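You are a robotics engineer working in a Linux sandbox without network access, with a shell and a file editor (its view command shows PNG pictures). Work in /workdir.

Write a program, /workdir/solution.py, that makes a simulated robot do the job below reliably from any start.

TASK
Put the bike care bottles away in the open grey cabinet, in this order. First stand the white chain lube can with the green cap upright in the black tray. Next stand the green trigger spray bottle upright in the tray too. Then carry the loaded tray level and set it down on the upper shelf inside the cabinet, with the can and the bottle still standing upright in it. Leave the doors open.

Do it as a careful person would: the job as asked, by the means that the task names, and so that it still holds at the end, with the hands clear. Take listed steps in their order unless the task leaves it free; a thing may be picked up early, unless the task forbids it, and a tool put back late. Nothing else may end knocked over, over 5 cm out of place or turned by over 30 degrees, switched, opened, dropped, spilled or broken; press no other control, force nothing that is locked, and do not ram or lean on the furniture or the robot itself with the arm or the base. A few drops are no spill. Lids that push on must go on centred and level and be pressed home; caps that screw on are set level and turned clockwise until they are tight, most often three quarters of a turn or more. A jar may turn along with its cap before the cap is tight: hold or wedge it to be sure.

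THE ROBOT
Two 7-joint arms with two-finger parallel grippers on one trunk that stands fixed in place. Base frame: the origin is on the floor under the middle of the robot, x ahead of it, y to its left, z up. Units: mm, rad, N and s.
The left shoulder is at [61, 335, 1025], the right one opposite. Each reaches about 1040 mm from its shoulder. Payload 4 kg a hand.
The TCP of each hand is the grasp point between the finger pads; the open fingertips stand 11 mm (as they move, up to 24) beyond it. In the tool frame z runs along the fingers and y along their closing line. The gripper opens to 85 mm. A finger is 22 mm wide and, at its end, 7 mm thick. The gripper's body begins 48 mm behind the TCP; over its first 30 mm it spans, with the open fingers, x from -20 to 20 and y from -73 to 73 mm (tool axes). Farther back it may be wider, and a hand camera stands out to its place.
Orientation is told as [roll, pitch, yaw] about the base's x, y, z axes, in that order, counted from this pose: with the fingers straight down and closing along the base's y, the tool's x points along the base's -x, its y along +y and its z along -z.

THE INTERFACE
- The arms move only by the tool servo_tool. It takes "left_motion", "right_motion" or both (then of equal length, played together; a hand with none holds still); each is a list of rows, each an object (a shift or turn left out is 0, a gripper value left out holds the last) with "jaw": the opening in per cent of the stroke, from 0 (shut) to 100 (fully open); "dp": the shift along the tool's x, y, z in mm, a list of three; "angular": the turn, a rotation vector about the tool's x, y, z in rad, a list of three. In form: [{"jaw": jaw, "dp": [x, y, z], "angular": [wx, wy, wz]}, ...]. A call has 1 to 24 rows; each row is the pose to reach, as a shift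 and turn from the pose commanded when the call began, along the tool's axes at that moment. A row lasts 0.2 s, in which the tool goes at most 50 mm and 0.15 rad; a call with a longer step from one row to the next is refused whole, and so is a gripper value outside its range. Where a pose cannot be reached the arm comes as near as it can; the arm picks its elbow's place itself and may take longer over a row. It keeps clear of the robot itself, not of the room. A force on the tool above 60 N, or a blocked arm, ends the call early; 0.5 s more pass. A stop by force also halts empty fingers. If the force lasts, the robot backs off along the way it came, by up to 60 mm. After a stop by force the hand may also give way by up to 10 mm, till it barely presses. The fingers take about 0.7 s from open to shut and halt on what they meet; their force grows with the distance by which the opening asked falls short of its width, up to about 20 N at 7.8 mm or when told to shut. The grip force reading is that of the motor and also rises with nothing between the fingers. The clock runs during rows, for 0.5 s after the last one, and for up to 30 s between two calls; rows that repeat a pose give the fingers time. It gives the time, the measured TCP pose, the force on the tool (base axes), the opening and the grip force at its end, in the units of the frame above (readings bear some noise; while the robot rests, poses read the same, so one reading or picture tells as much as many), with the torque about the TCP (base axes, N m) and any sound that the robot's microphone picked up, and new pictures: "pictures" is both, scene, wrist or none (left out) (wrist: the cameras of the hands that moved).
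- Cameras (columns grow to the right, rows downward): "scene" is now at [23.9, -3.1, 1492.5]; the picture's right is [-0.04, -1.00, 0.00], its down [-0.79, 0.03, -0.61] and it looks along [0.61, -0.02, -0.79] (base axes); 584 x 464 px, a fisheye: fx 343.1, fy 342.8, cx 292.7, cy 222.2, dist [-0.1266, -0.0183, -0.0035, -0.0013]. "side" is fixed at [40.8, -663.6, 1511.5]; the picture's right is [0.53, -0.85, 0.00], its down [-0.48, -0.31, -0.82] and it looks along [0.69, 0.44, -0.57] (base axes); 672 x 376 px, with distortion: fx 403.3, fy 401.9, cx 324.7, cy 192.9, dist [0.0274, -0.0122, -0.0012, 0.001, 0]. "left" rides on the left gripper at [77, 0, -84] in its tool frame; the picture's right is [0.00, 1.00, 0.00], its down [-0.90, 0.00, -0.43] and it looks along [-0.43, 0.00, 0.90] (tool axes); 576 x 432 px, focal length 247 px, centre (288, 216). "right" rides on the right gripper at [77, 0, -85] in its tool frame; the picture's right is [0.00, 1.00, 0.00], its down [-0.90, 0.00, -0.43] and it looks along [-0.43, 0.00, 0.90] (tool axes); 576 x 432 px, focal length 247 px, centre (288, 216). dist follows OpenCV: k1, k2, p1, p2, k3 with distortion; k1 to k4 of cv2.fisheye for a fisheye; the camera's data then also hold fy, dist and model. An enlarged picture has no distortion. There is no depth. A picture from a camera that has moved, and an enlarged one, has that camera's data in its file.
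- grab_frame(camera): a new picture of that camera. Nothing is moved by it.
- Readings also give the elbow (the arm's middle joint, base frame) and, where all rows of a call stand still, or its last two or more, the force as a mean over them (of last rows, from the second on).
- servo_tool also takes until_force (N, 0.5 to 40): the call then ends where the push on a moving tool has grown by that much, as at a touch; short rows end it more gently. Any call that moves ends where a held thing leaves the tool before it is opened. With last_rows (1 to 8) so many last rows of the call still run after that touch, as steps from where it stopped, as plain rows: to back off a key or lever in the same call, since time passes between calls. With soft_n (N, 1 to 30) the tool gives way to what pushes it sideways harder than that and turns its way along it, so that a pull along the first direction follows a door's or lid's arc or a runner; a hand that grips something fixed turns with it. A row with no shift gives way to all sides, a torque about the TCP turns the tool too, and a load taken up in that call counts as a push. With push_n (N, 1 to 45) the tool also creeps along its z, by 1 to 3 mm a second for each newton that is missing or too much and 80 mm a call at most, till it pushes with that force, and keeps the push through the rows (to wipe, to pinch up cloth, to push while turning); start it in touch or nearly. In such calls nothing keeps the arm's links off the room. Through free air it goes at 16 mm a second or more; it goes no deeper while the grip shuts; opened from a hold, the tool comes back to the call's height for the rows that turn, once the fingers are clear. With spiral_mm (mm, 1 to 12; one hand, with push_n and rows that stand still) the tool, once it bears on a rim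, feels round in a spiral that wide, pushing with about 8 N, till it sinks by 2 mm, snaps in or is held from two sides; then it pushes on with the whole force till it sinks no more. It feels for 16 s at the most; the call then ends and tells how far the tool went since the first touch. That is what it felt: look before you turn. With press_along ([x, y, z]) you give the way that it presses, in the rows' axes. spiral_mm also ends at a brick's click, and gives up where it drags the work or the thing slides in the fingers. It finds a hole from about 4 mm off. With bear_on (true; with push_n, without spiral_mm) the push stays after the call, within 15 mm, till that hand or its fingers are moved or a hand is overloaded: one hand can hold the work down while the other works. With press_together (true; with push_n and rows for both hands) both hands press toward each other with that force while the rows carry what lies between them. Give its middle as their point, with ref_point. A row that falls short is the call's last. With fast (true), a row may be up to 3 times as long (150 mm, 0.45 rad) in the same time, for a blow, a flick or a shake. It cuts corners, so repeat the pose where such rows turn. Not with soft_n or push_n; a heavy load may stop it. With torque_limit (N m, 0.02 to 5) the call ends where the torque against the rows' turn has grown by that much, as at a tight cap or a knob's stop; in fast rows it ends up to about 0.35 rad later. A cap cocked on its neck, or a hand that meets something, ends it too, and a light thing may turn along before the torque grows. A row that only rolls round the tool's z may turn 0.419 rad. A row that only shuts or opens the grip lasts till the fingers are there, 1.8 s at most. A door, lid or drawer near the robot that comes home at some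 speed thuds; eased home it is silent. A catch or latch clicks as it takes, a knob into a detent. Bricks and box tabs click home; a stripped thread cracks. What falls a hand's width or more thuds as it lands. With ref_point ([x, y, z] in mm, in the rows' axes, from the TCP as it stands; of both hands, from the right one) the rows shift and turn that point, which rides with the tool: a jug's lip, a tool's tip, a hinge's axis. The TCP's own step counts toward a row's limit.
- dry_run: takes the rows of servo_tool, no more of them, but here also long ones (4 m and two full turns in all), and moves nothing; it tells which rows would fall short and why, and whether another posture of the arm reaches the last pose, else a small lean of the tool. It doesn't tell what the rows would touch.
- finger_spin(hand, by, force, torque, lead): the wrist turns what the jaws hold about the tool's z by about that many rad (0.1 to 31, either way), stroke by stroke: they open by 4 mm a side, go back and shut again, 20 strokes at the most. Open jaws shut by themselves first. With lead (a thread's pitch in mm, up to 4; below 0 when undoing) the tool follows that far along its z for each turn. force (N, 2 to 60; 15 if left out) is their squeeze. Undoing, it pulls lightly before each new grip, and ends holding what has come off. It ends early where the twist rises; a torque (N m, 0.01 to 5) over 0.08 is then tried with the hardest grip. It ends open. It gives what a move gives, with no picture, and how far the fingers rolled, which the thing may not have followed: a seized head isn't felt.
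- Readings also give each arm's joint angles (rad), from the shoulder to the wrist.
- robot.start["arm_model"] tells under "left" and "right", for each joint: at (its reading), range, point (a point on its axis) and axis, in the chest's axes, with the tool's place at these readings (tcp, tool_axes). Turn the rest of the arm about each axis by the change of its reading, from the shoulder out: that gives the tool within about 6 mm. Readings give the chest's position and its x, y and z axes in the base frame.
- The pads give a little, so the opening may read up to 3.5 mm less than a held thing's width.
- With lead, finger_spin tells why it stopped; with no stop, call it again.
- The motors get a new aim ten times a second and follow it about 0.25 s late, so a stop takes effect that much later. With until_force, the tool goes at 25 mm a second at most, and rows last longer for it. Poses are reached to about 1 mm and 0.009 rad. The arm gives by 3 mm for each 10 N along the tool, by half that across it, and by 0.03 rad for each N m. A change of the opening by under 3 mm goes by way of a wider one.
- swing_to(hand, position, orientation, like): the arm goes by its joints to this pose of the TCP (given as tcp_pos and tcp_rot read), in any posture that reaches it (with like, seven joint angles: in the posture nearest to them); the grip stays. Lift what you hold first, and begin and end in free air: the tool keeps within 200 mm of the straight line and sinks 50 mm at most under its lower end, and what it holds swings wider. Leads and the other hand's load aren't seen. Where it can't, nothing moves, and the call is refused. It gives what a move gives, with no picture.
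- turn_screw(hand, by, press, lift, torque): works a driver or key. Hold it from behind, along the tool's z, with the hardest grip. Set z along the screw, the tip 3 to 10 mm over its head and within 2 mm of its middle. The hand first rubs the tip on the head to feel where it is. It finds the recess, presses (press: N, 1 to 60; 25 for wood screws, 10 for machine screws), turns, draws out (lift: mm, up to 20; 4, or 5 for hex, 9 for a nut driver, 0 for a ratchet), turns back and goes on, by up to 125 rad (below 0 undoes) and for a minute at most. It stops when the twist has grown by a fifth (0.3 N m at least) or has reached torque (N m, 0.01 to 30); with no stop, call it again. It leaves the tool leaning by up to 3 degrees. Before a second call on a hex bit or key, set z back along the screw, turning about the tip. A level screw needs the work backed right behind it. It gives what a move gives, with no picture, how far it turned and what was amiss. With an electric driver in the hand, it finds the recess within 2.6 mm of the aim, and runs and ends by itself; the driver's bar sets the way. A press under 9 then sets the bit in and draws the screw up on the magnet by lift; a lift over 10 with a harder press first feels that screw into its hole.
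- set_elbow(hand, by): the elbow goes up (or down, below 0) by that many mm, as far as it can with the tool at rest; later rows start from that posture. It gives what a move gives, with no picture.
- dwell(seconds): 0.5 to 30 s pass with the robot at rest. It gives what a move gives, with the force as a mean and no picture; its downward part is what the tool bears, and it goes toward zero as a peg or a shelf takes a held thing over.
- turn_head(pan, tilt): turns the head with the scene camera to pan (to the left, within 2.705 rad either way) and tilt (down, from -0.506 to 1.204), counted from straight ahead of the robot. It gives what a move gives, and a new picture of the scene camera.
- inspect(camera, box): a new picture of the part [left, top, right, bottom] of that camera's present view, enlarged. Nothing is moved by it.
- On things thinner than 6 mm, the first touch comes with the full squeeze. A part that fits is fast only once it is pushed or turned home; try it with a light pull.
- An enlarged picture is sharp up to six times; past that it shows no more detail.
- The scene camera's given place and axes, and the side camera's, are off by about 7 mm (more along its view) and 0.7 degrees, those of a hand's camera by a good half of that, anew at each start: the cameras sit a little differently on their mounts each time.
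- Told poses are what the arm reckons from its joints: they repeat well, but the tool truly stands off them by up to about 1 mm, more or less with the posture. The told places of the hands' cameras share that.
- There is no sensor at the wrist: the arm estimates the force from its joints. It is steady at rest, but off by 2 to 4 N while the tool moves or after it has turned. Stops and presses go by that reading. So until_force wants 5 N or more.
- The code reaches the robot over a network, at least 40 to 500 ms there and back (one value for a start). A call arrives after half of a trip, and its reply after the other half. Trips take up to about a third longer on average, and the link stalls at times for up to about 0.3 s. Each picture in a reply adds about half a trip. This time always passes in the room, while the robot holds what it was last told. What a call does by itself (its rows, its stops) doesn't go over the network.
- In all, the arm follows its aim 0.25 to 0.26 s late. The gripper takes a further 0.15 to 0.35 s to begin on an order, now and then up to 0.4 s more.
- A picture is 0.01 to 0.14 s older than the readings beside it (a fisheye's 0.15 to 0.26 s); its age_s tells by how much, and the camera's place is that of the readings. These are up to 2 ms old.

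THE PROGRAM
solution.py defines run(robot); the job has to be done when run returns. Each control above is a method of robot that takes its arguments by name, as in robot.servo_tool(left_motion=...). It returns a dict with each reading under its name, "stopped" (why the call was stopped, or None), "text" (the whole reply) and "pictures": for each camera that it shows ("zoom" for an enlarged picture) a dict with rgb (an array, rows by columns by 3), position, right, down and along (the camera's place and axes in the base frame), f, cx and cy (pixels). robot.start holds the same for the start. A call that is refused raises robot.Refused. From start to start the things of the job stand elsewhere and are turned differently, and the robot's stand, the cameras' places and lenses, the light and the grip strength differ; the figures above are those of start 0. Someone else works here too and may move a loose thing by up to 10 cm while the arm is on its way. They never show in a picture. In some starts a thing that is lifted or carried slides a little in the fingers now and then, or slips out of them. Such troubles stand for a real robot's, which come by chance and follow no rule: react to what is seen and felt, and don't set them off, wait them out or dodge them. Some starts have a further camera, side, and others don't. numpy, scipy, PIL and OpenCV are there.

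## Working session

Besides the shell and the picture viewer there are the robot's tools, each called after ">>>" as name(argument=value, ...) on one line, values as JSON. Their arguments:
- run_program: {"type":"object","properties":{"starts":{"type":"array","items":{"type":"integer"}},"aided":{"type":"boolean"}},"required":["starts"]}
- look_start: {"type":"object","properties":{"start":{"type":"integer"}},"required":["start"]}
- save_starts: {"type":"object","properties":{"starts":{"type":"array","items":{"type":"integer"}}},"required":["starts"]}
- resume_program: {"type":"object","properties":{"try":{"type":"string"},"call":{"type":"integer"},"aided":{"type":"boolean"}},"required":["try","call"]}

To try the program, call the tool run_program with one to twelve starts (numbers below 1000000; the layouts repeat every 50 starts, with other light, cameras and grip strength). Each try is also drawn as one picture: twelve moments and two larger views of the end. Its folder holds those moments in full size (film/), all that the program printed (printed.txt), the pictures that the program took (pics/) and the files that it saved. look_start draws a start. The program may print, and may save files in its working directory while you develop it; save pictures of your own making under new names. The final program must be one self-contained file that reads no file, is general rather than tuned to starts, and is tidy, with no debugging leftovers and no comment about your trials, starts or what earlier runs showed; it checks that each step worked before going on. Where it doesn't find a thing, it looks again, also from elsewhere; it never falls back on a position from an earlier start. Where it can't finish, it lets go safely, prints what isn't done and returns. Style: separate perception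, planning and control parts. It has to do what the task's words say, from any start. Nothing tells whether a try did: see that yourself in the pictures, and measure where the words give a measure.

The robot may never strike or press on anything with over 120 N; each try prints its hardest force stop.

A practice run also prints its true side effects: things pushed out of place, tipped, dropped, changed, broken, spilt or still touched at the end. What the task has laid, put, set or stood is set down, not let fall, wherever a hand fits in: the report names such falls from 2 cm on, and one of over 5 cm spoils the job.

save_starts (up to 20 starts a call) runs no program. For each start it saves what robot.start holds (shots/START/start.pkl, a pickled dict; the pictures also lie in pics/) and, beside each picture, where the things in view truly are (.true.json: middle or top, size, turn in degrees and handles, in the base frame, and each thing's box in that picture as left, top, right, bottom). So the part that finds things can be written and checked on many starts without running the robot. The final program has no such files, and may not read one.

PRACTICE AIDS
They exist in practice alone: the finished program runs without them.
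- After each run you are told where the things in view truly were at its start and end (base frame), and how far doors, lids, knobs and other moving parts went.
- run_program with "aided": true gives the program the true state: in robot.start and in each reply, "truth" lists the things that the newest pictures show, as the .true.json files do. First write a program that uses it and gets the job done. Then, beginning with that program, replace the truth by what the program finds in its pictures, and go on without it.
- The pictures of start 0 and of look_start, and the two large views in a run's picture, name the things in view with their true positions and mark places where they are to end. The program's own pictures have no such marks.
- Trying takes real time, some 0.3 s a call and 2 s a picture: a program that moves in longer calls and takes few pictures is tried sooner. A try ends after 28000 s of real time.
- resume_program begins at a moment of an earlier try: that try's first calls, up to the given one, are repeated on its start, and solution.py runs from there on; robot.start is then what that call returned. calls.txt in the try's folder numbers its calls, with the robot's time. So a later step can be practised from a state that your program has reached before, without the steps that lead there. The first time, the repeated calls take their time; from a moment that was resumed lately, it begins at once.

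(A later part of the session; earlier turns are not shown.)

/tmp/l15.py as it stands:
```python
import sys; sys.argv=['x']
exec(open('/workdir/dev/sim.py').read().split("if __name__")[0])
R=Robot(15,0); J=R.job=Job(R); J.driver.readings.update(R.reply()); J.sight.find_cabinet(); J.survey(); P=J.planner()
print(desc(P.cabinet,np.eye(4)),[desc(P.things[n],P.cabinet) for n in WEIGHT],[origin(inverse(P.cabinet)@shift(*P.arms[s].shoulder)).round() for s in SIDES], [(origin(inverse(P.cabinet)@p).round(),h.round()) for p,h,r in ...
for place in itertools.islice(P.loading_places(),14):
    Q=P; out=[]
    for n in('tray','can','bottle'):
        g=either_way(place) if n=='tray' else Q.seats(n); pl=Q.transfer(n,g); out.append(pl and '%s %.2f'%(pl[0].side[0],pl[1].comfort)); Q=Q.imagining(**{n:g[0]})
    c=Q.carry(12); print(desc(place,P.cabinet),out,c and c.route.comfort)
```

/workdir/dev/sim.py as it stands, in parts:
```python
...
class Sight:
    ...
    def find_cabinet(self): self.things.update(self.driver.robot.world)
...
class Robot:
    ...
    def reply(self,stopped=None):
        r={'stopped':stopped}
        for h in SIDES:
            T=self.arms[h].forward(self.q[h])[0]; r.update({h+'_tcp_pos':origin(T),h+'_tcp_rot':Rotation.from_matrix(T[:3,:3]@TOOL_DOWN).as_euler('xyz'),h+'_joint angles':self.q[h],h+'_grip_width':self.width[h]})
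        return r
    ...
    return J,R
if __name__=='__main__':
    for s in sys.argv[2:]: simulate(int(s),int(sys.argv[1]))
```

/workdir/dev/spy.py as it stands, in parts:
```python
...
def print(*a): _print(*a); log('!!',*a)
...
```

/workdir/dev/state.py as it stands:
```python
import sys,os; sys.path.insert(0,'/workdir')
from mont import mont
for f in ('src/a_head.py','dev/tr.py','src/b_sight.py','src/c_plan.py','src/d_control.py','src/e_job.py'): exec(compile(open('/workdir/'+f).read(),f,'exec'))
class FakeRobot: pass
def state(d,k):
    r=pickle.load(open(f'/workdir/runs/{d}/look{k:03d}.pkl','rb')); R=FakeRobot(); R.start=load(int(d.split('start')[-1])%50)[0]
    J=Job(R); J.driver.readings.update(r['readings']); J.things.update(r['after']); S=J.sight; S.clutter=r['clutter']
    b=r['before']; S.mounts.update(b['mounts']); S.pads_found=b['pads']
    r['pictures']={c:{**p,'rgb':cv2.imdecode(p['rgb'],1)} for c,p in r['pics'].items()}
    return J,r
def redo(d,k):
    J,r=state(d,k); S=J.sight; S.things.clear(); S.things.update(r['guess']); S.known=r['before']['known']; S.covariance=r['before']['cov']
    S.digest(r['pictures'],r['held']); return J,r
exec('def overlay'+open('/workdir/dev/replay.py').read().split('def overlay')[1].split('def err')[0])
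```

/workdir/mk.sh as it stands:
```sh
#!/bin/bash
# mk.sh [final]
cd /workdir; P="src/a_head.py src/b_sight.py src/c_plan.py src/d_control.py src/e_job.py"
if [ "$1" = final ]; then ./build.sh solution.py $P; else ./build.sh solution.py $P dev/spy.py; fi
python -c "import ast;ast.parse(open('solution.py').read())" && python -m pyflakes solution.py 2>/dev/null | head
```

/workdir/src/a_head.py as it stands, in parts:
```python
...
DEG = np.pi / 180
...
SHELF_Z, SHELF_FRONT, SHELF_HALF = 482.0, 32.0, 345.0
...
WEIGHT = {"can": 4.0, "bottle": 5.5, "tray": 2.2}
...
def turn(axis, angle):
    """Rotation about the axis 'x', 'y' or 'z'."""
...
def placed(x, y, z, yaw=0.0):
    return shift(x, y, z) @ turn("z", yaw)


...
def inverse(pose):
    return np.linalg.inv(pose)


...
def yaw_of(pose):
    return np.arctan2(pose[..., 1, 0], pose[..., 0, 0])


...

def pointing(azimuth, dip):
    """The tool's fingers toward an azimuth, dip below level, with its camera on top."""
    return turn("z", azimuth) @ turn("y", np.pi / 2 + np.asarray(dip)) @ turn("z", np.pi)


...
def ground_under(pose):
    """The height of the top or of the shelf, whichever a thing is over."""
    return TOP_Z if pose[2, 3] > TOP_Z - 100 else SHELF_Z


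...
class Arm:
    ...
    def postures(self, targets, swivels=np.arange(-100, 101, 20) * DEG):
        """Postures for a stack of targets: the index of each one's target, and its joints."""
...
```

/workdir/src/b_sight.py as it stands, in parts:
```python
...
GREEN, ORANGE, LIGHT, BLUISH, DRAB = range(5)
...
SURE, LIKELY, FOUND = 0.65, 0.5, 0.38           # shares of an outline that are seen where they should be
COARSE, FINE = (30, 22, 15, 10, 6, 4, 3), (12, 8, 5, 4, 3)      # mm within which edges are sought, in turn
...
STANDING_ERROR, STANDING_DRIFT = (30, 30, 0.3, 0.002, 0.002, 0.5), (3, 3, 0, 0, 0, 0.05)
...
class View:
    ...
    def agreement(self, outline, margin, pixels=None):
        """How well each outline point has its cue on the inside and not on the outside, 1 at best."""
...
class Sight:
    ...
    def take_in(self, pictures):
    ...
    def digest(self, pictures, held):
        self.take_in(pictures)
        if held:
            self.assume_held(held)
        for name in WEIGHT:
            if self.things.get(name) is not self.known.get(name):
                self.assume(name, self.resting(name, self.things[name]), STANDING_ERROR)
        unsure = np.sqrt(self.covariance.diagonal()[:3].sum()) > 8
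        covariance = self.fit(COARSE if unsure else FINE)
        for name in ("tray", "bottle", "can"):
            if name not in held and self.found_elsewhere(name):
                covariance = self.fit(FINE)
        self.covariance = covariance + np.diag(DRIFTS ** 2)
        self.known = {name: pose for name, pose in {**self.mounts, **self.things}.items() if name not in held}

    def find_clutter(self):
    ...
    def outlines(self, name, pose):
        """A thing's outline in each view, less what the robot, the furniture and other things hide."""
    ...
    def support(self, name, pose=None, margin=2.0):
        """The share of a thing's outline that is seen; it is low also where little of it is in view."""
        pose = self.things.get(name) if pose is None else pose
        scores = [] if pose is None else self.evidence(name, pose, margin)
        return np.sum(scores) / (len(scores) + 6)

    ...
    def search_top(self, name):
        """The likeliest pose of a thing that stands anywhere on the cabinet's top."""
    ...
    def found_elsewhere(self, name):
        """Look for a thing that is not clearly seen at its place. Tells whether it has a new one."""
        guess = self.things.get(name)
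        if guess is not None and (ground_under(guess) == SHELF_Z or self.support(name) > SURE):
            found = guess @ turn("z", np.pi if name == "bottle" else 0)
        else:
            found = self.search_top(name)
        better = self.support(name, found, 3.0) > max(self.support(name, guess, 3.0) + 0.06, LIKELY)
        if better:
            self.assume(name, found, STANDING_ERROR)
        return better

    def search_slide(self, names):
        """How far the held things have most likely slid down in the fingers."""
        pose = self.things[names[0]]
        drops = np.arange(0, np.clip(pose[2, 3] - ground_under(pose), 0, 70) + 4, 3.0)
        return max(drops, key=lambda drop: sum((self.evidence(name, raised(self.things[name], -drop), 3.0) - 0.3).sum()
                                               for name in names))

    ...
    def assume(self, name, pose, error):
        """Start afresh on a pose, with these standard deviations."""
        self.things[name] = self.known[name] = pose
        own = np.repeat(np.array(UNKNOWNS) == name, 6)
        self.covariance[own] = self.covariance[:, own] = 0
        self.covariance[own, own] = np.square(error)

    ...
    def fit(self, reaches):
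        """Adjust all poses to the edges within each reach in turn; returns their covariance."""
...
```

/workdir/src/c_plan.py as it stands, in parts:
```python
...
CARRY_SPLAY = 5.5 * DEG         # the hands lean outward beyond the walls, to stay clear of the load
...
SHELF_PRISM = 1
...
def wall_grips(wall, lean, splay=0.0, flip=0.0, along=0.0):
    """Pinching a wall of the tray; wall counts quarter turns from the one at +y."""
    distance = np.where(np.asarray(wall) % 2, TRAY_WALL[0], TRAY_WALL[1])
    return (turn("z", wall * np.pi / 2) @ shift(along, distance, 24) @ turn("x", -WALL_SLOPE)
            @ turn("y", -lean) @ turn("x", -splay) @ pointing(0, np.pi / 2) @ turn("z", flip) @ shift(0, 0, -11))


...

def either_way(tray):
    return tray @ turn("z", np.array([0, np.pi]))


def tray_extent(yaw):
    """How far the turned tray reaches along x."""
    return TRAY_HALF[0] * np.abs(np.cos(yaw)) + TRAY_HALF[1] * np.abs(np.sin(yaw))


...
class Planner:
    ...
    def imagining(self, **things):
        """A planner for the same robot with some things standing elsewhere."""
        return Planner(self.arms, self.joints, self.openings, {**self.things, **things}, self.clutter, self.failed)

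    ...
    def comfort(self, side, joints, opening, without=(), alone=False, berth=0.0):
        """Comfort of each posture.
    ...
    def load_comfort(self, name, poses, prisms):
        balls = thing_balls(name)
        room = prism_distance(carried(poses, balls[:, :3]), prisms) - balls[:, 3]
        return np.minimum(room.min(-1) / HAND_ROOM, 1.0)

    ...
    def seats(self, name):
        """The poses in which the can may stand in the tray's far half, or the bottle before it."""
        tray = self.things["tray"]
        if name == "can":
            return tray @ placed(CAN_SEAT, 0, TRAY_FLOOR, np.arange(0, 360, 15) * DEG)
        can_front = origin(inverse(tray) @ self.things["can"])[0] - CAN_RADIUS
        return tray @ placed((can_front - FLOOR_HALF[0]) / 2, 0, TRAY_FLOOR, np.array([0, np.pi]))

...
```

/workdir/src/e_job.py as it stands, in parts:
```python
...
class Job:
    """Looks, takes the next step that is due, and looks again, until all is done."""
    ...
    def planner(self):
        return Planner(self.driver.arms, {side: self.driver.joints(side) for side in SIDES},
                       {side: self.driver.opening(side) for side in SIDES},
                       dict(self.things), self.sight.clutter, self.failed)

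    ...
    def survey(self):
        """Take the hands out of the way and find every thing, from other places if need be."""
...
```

```bash
cd /workdir; cp -r src dev/src_033; python - <<'E'
p='src/b_sight.py'; s=open(p).read()
s=s.replace('''            if name not in held and self.found_elsewhere(name):
                covariance = self.fit(FINE)
''','''            if name not in held and self.found_elsewhere(name):
                covariance = self.fit(FINE)
        if "bottle" in self.things and "bottle" not in held and self.turned_round():
            covariance = self.fit(FINE)
''')
s=s.replace('''        if guess is not None and (ground_under(guess) == SHELF_Z or self.support(name) > SURE):
            found = guess @ turn("z", np.pi if name == "bottle" else 0)
        else:
            found = self.search_top(name)
        better''','''        if guess is not None and (ground_under(guess) == SHELF_Z or self.support(name) > SURE):
            return False
        found = self.search_top(name)
        better''')
s=s.replace('''    def search_slide(self, names):''','''    def turned_round(self):
        """The bottle's body is alike at both ends: have it face the way of its orange parts. Tells if it did not."""
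        poses = either_way(self.things["bottle"])
        scores = [sum((view.agreement(outline, 3.0)[0, outline.cues == ORANGE] - 0.3).sum()
                      for view, outline in self.outlines("bottle", pose)) for pose in poses]
        if wrong := scores[1] > scores[0] + 4:
            self.assume("bottle", poses[1], STANDING_ERROR)
        return wrong

    def search_slide(self, names):''')
open(p,'w').write(s)
p='src/c_plan.py'; s=open(p).read()
s=s.replace('''def either_way(tray):
    return tray @ turn("z", np.array([0, np.pi]))


''','')
open(p,'w').write(s)
p='src/a_head.py'; s=open(p).read()
s=s.replace('''def pointing(azimuth, dip):''','''def either_way(pose):
    """A standing thing as it is, and turned end for end."""
    return pose @ turn("z", np.array([0, np.pi]))


def pointing(azimuth, dip):''')
open(p,'w').write(s)
E
cat > /tmp/flip2.py <<'E'
exec(open('/workdir/dev/state.py').read())
import glob
for d in sys.argv[1:]:
    n=len(glob.glob(f'/workdir/runs/{d}/look*.pkl')); out=[]
    for k in range(1,n+1):
        J,r=state(d,k); S=J.sight
        if 'bottle' not in S.things or 'bottle' in r['held']: continue
        S.take_in(r['pictures'])
        p=S.things['bottle']; q=p@turn('z',np.pi)
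        def orange(p):
            e=[view.agreement(o,3.0)[0][o.cues==ORANGE] for view,o in S.outlines('bottle',p)]
            e=np.concatenate(e); return (e-0.3).sum(),len(e)
        a,b=orange(p),orange(q)
        if a[0]<b[0]+6: out.append('%d:%.0f[%.2f %.2f|%.0f %.0f]'%(k,yaw_of(inverse(S.things['cabinet'])@p)/DEG,S.support('bottle',p,3.0),S.support('bottle',q,3.0),a[0],b[0]))
    print(d,' '.join(out),flush=True)
E
OMP_NUM_THREADS=1 python /tmp/flip2.py $(ls runs | grep -E '^03[123]')
```

```text
031_start105 1:24[0.57 0.64|3 2]
031_start106 
031_start107 
031_start108 
031_start109 1:36[0.62 0.50|-1 -5]
031_start110 1:74[0.69 0.74|12 7] 36:-1[0.62 0.62|0 0]
032_start103 
032_start111 
032_start112 
032_start113 
032_start114 1:-28[0.48 0.46|-6 -3]
032_start116 
032_start117 
032_start118 5:-98[0.73 0.73|4 4] 6:-99[0.76 0.78|4 5] 7:85[0.68 0.80|3 6] 8:-104[0.79 0.82|9 7] 9:-104[0.53 0.53|0 0] 10:-103[0.48 0.48|0 0] 11:-104[0.45 0.45|0 0]
032_start131 
032_start132 
032_start135 41:-9[-0.01 -0.01|-44 -49]
032_start137 1:-16[0.73 0.67|-3 -5] 62:-8[0.51 0.51|0 0]
033_start111 6:86[0.00 0.01|0 -3]
033_start113 
033_start114 1:-28[0.50 0.48|-6 -3]
033_start116 44:3[0.75 0.68|9 25] 45:3[0.73 0.67|9 25] 46:2[0.69 0.74|11 65] 47:2[0.74 0.74|6 29] 48:2[0.78 0.71|8 24] 49:3[0.76 0.71|9 26]
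033_start135 
033_start137 1:-16[0.74 0.68|-3 -6]
```

>>> look_start(start=15)

```text
t: 0.0
left_tcp_pos: [457.6, -42.9, 1180.7]
left_tcp_rot: [-0.002, 0.0, 0.0]
left_contact_force: [0.0, 0.0, 0.0]
left_torque: [0.0, 0.0, 0.0]
left_grip_width: 85.3
left_finger_force: 0.2
left_joint angles: [0.693, 0.681, -0.236, 0.449, 0.162, 2.019, 2.337]
left_elbow: [266.0, 165.8, 1353.1]
right_tcp_pos: [298.7, -454.5, 1201.5]
right_tcp_rot: [0.0, 0.0, 0.0]
right_contact_force: [0.0, 0.0, 0.0]
right_torque: [0.0, 0.0, 0.0]
right_grip_width: 85.3
right_finger_force: 0.1
right_joint angles: [-0.881, -0.087, -0.342, 1.436, -0.03, 1.785, -2.608]
right_elbow: [31.0, -304.0, 1444.0]
chest position: [-0.1, -0.1, 1024.7]
chest axes: [[1.0, 0.0, 0.0], [0.0, 1.0, 0.0], [0.0, 0.0, 1.0]]
head pan, tilt: [-1.161, 0.949]
pictures: runs/034_start15/pics/000_scene.png, runs/034_start15/pics/000_right.png, runs/034_start15/pics/000_left.png, runs/034_start15/pics/000_side.png
```

View /workdir/runs/034_start15/pics/000_scene.png

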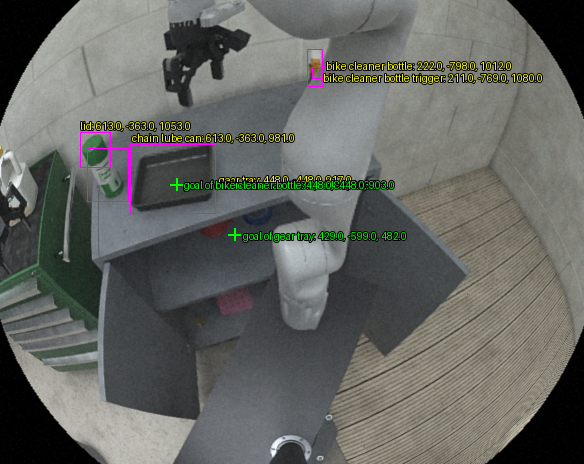

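```bash
cd /workdir; OMP_NUM_THREADS=1 python /tmp/l15.py
```

```text
(260.0 -430.0 0.0 -45.0) ['(202.2 297.0 900.0 45.0)', '(241.0 -290.7 900.0 155.0)', '(145.7 120.2 900.0 78.0)'] [array([-679.,  396., 1025.]), array([-212.,  -71., 1025.])] [(array([ 343., -112.,  547.]), array([106.,  52.,  65.])), (array([346.,  50., 547.]), array([104.,  64.,  65.]))]
(125.0 60.0 900.0 30.0) ['r 1.00', 'l 1.00', 'r 0.79'] None
(105.0 60.0 900.0 45.0) ['r 1.00', 'l 1.00', 'r 0.89'] None
(105.0 120.0 900.0 45.0) ['r 1.00', 'l 1.00', 'r 0.89'] None
(105.0 0.0 900.0 30.0) ['r 1.00', 'l 1.00', 'r 0.89'] None
(125.0 120.0 900.0 30.0) ['r 1.00', 'l 1.00', None] None
(145.0 80.0 900.0 15.0) ['r 1.00', 'r 1.00', 'r 0.51'] None
(105.0 -20.0 900.0 15.0) ['r 1.00', 'r 1.00', None] None
```

```bash
cd /workdir; cat > /tmp/l15b.py <<'E'
import sys; sys.argv=['x']
exec(open('/workdir/dev/sim.py').read().split("if __name__")[0])
R=Robot(15,0); J=R.job=Job(R); J.driver.readings.update(R.reply()); J.sight.find_cabinet(); J.survey(); P=J.planner(); C=P.cabinet
print(P.arms['left'].hand,P.arms['left'].upper,P.arms['left'].fore)
def loaded(T):
    Q=P.imagining(tray=T); Q=Q.imagining(can=Q.seats('can')[0]); return Q.imagining(bottle=Q.seats('bottle')[0])
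def best(T,side,lean):
    Q=loaded(T)
    tools=wall_grips(0,lean,CARRY_SPLAY,0.,0.) if side=='left' else wall_grips(2,-lean,CARRY_SPLAY,np.pi,0.)
    i,q=Q.arms[side].postures(T@tools); out=np.full(len(lean),-1.)
    if len(i): np.maximum.at(out,i,Q.comfort(side,q,26.,WEIGHT,True))
    return out
lean=np.arange(16,73,8)*DEG
def row(x,y,z,yaw):
    T=C@placed(x,y,z,yaw*DEG); around=[p for i,p in enumerate(P.fixed) if i!=SHELF_PRISM]
    f=lambda a:' '.join('%2d'%(9.9*v) if v>0 else ' .' for v in a)
    print('%4d %4d %4d %3d fit %5.2f'%(x,y,z,yaw,P.load_comfort('tray',T,around)),'L',f(best(T,'left',lean)),'| R',f(best(T,'right',lean)))
for yaw in(-30,-15,0,15,30):
    for y in(60,120,180,230): row(32+tray_extent(yaw*DEG),y,482,yaw)
for z in (925,785,700,625):
  for yaw in(-45,-30,-15,0,15):
    for y in(160,200,240): row((-22 if z>800 else -4)-tray_extent(yaw*DEG),y,z,yaw)
for yaw in(-30,-15,0,15,30):
    for y in(60,120,180,240): row(105,y,918,yaw)
E
OMP_NUM_THREADS=1 python /tmp/l15b.py
```

```text
309.50023662872127 420.78131467117623 314.3395107767774
 162   60  482 -30 fit -1.06 L  .  .  .  .  .  .  .  . | R  2  .  4  1  0  2  6  1
 162  120  482 -30 fit -0.85 L  .  .  .  .  .  .  .  . | R  3  2  7  7  9  9  8  1
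 162  180  482 -30 fit  1.00 L  .  .  .  .  .  .  .  . | R  4  6  9  9  9  9  7  1
 162  230  482 -30 fit -0.09 L  .  .  .  .  .  .  .  . | R  5  8  9  9  9  9  8  1
 151   60  482 -15 fit -1.06 L  .  .  .  .  .  2  1  . | R  3  .  .  .  .  .  0  1
 151  120  482 -15 fit -0.20 L  .  .  .  .  .  .  .  . | R  3  1  3  1  .  .  2  2
 151  180  482 -15 fit  0.77 L  .  .  .  .  .  .  .  . | R  4  3  6  7  9  6  8  2
 151  230  482 -15 fit  0.76 L  .  .  .  .  .  .  .  . | R  5  6  9  9  9  9  8  2
 133   60  482   0 fit  0.44 L  .  .  0  4  6  3  3  2 | R  2  1  .  .  .  .  .  .
 133  120  482   0 fit  0.44 L  .  .  2  6  8  7  7  2 | R  3  1  1  .  .  .  0  0
 133  180  482   0 fit  1.00 L  .  .  .  .  .  0  1  . | R  4  2  2  4  .  .  1  2
 133  230  482   0 fit  1.00 L  .  .  .  .  .  .  .  . | R  5  3  4  7  7  5  6  2
 151   60  482  15 fit -1.06 L  .  .  0  3  3  3  4  . | R  .  .  1  .  .  .  .  .
 151  120  482  15 fit -1.06 L  .  .  3  6  6  5  4  2 | R  0  3  1  .  .  .  0  .
 151  180  482  15 fit  0.71 L  .  .  4  7  9  8  6  2 | R  4  3  1  2  .  .  2  .
 151  230  482  15 fit  0.76 L  .  .  .  .  .  .  .  . | R  3  4  2  2  4  2  3  .
 162   60  482  30 fit -1.06 L  .  .  .  0  .  .  .  . | R  .  .  .  .  .  .  .  .
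 162  120  482  30 fit -1.06 L  .  .  2  5  3  3  .  . | R  .  .  2  .  .  .  .  .
 162  180  482  30 fit  1.00 L  .  1  5  7  7  5  5  1 | R  0  5  3  .  .  0  .  .
 162  230  482  30 fit -0.09 L  .  .  .  1  5  7  6  1 | R  1  4  3  0  3  3  .  .
-154  160  925 -45 fit  1.00 L  9  9  9  9  9  9  9  9 | R  9  9  9  9  9  9  9  9
-154  200  925 -45 fit  1.00 L  9  9  9  9  9  9  9  9 | R  9  9  9  9  9  9  9  9
-154  240  925 -45 fit  1.00 L  9  9  9  9  9  9  9  9 | R  9  9  9  9  9  9  9  9
-152  160  925 -30 fit  1.00 L  9  9  9  9  9  9  9  9 | R  6  8  9  9  9  9  9  9
-152  200  925 -30 fit  1.00 L  9  9  9  9  9  9  9  9 | R  9  9  9  9  9  9  9  9
-152  240  925 -30 fit  1.00 L  9  9  9  9  9  9  9  9 | R  9  9  9  9  9  9  9  8
-141  160  925 -15 fit  1.00 L  9  9  9  9  9  9  9  6 | R  2  3  4  5  7  4  .  .
-141  200  925 -15 fit  1.00 L  9  9  9  9  9  9  9  5 | R  5  6  7  9  9  8  6  5
-141  240  925 -15 fit  1.00 L  9  9  9  9  9  9  9  6 | R  9  9  9  9  9  9  9  9
-123  160  925   0 fit  1.00 L  9  9  9  9  9  9  8  6 | R  .  .  .  .  .  .  .  .
-123  200  925   0 fit  1.00 L  9  9  9  9  9  9  7  4 | R  2  1  .  .  .  1  2  3
-123  240  925   0 fit  1.00 L  9  9  9  9  9  9  6  2 | R  5  4  4  4  4  4  5  7
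-141  160  925  15 fit  1.00 L  9  9  9  9  9  9  9  7 | R  .  .  .  .  .  .  .  .
-141  200  925  15 fit  1.00 L  9  9  9  9  9  9  6  4 | R  1  .  .  .  .  .  .  .
-141  240  925  15 fit  1.00 L  9  9  9  9  9  7  3  1 | R  4  1  .  .  .  .  .  .
-136  160  785 -45 fit  1.00 L  9  9  9  9  9  2  .  . | R  .  3  8  9  9  9  9  9
-136  200  785 -45 fit  1.00 L  3  0  .  .  .  .  .  . | R  3  8  9  9  9  9  9  9
-136  240  785 -45 fit  0.07 L  .  .  .  .  .  .  .  . | R  8  9  9  9  9  9  9  9
-134  160  785 -30 fit  1.00 L  9  9  9  9  9  7  1  . | R  .  .  .  5  9  9  9  9
-134  200  785 -30 fit  1.00 L  .  .  .  .  .  .  .  . | R  .  1  5  9  9  9  9  9
-134  240  785 -30 fit  0.89 L  .  .  .  .  .  .  .  . | R  2  6  9  9  9  9  9  9
-123  160  785 -15 fit  1.00 L  9  9  9  9  9  9  9  9 | R  .  .  .  .  .  4  4  1
-123  200  785 -15 fit  1.00 L  .  .  .  .  .  .  .  . | R  .  .  .  .  4  8  9  8
-123  240  785 -15 fit  1.00 L  .  .  .  .  .  .  .  . | R  .  .  2  5  9  9  9  9
-105  160  785   0 fit  1.00 L  9  9  9  9  9  9  9  9 | R  .  .  .  .  .  .  .  2
-105  200  785   0 fit  1.00 L  .  1  3  5  7  9  9  9 | R  .  .  .  .  .  .  1  5
-105  240  785   0 fit  0.42 L  .  .  .  .  .  .  .  . | R  .  .  .  .  .  .  4  8
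-123  160  785  15 fit  1.00 L  9  9  9  9  9  9  9  9 | R  .  .  .  .  .  .  .  .
-123  200  785  15 fit  1.00 L  9  9  9  9  9  9  8  9 | R  .  .  .  .  .  .  .  .
-123  240  785  15 fit -0.13 L  .  .  .  1  4  7  6  6 | R  .  .  .  .  .  .  .  .
-136  160  700 -45 fit  1.00 L  1  8  2  .  .  .  .  . | R  .  .  .  .  .  .  .  .
-136  200  700 -45 fit  1.00 L  .  .  .  .  .  .  .  . | R  1  2  2  1  .  .  .  .
-136  240  700 -45 fit  0.07 L  .  .  .  .  .  .  .  . | R  7  9  9  9  9  6  3  2
-134  160  700 -30 fit -0.05 L  9  9  6  1  .  .  .  . | R  .  .  .  .  .  .  .  .
-134  200  700 -30 fit  1.00 L  .  .  .  .  .  .  .  . | R  .  .  2  1  .  .  .  .
-134  240  700 -30 fit  0.89 L  .  .  .  .  .  .  .  . | R  .  5  9  9  8  3  .  .
-123  160  700 -15 fit -0.43 L  9  9  9  9  7  4  5  8 | R  .  .  .  .  .  .  .  .
-123  200  700 -15 fit  1.00 L  .  .  .  .  .  .  .  . | R  .  .  .  1  0  .  .  .
-123  240  700 -15 fit  1.00 L  .  .  .  .  .  .  .  . | R  .  .  1  6  9  4  .  .
-105  160  700   0 fit -0.01 L  9  9  9  9  9  9  9  6 | R  .  .  .  .  .  .  .  .
-105  200  700   0 fit  1.00 L  .  .  2  5  7  9  9  8 | R  .  .  .  .  .  .  .  .
-105  240  700   0 fit  0.42 L  .  .  .  .  .  .  .  . | R  .  .  .  .  .  4  5  .
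-123  160  700  15 fit -0.77 L  9  9  9  9  9  9  9  0 | R  .  .  .  .  .  .  .  .
-123  200  700  15 fit  0.99 L  4  9  9  9  9  9  9  3 | R  .  .  .  .  .  .  .  .
-123  240  700  15 fit -0.13 L  .  .  .  1  4  7  9  5 | R  .  .  .  .  .  .  .  .
-136  160  625 -45 fit  1.00 L  1  .  .  .  .  .  .  . | R  .  .  .  .  .  .  .  .
-136  200  625 -45 fit  1.00 L  .  .  .  .  .  .  .  . | R  .  .  .  .  .  .  .  .
-136  240  625 -45 fit  0.07 L  .  .  .  .  .  .  .  . | R  .  .  .  1  4  5  1  .
-134  160  625 -30 fit  1.00 L  2  .  .  .  .  .  .  . | R  .  .  .  .  .  .  .  .
-134  200  625 -30 fit  1.00 L  .  .  .  .  .  .  .  . | R  .  .  .  .  .  .  .  .
-134  240  625 -30 fit  0.89 L  .  .  .  .  .  .  .  . | R  .  .  .  .  .  .  .  .
-123  160  625 -15 fit  1.00 L  5  4  3  1  2  3  5  4 | R  .  .  .  .  .  .  .  .
-123  200  625 -15 fit  1.00 L  .  .  .  .  .  .  .  . | R  .  .  .  .  .  .  .  .
-123  240  625 -15 fit  1.00 L  .  .  .  .  .  .  .  . | R  .  .  3  0  .  .  .  .
-105  160  625   0 fit  1.00 L  9  9  9  9  9  9  .  . | R  .  .  .  .  .  .  .  .
-105  200  625   0 fit  1.00 L  .  .  0  5  7  9  2  . | R  .  .  .  .  .  .  .  .
-105  240  625   0 fit  0.42 L  .  .  .  .  .  .  .  . | R  .  .  .  .  .  .  .  .
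-123  160  625  15 fit  1.00 L  9  9  9  9  7  .  .  . | R  .  .  .  .  .  .  .  .
-123  200  625  15 fit  1.00 L  2  9  9  9  9  2  .  . | R  .  .  .  .  .  .  .  .
-123  240  625  15 fit -0.13 L  .  .  .  1  4  6  .  . | R  .  .  .  .  .  .  .  .
 105   60  918 -30 fit  1.00 L  .  .  .  .  4  7  9  9 | R  6  2  .  .  .  .  .  .
 105  120  918 -30 fit  1.00 L  .  .  .  1  5  9  9  9 | R  8  5  3  .  .  .  .  .
 105  180  918 -30 fit  1.00 L  .  .  .  2  6  9  9  9 | R  9  9  8  7  7  7  7  8
 105  240  918 -30 fit  1.00 L  .  .  .  2  7  9  9  2 | R  9  9  9  9  9  9  9  9
 105   60  918 -15 fit  1.00 L  .  .  0  5  9  9  9  9 | R  8  2  .  .  .  .  .  .
 105  120  918 -15 fit  1.00 L  .  .  3  7  9  9  9  9 | R  9  4  .  .  .  .  .  .
 105  180  918 -15 fit  1.00 L  .  .  4  9  9  9  9  9 | R  9  8  4  1  .  .  .  .
 105  240  918 -15 fit  1.00 L  .  .  5  9  9  9  9  9 | R  9  9  9  7  5  4  4  4
 105   60  918   0 fit  1.00 L  .  0  5  9  9  9  9  9 | R  9  5  .  .  .  .  .  .
 105  120  918   0 fit  1.00 L  .  2  7  9  9  9  9  9 | R  9  6  .  .  .  .  .  .
 105  180  918   0 fit  1.00 L  .  4  9  9  9  9  9  9 | R  9  8  3  .  .  .  .  .
 105  240  918   0 fit  1.00 L  0  5  9  9  9  9  9  9 | R  9  9  7  3  .  .  .  .
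 105   60  918  15 fit  1.00 L  .  4  8  8  9  9  9  9 | R  9  9  4  .  .  .  .  .
 105  120  918  15 fit  1.00 L  2  7  9  9  9  9  9  9 | R  9  9  4  .  .  .  .  .
 105  180  918  15 fit  1.00 L  3  8  9  9  9  9  9  9 | R  9  9  5  .  .  .  .  .
 105  240  918  15 fit  1.00 L  4  9  9  9  9  9  9  9 | R  9  9  8  2  .  .  .  .
 105   60  918  30 fit  1.00 L  1  5  8  8  9  6  .  . | R  9  9  9  6  .  .  .  .
 105  120  918  30 fit  1.00 L  5  9  9  9  9  9  9  9 | R  9  9  9  4  .  .  .  .
 105  180  918  30 fit  1.00 L  7  9  9  9  9  9  9  9 | R  9  9  9  3  .  .  .  .
 105  240  918  30 fit  1.00 L  8  9  9  9  9  9  9  9 | R  9  9  9  5  .  .  .  .
```

```bash
cd /workdir; cp /tmp/l15b.py dev/l15b.py; ./mk.sh; python -c "import ast;ast.parse(open('solution.py').read())"; cat > /tmp/t.py <<'E'
exec(open('/workdir/dev/state.py').read())
for k in (44,46,50):
    J,r=redo('033_start116',k); print(k,yaw_of(inverse(J.things['cabinet'])@J.things['bottle'])/DEG)
E
OMP_NUM_THREADS=1 python /tmp/t.py
```

```text
44 -177.96119604111658
46 -177.98912304278147
50 -177.86692138465816
```

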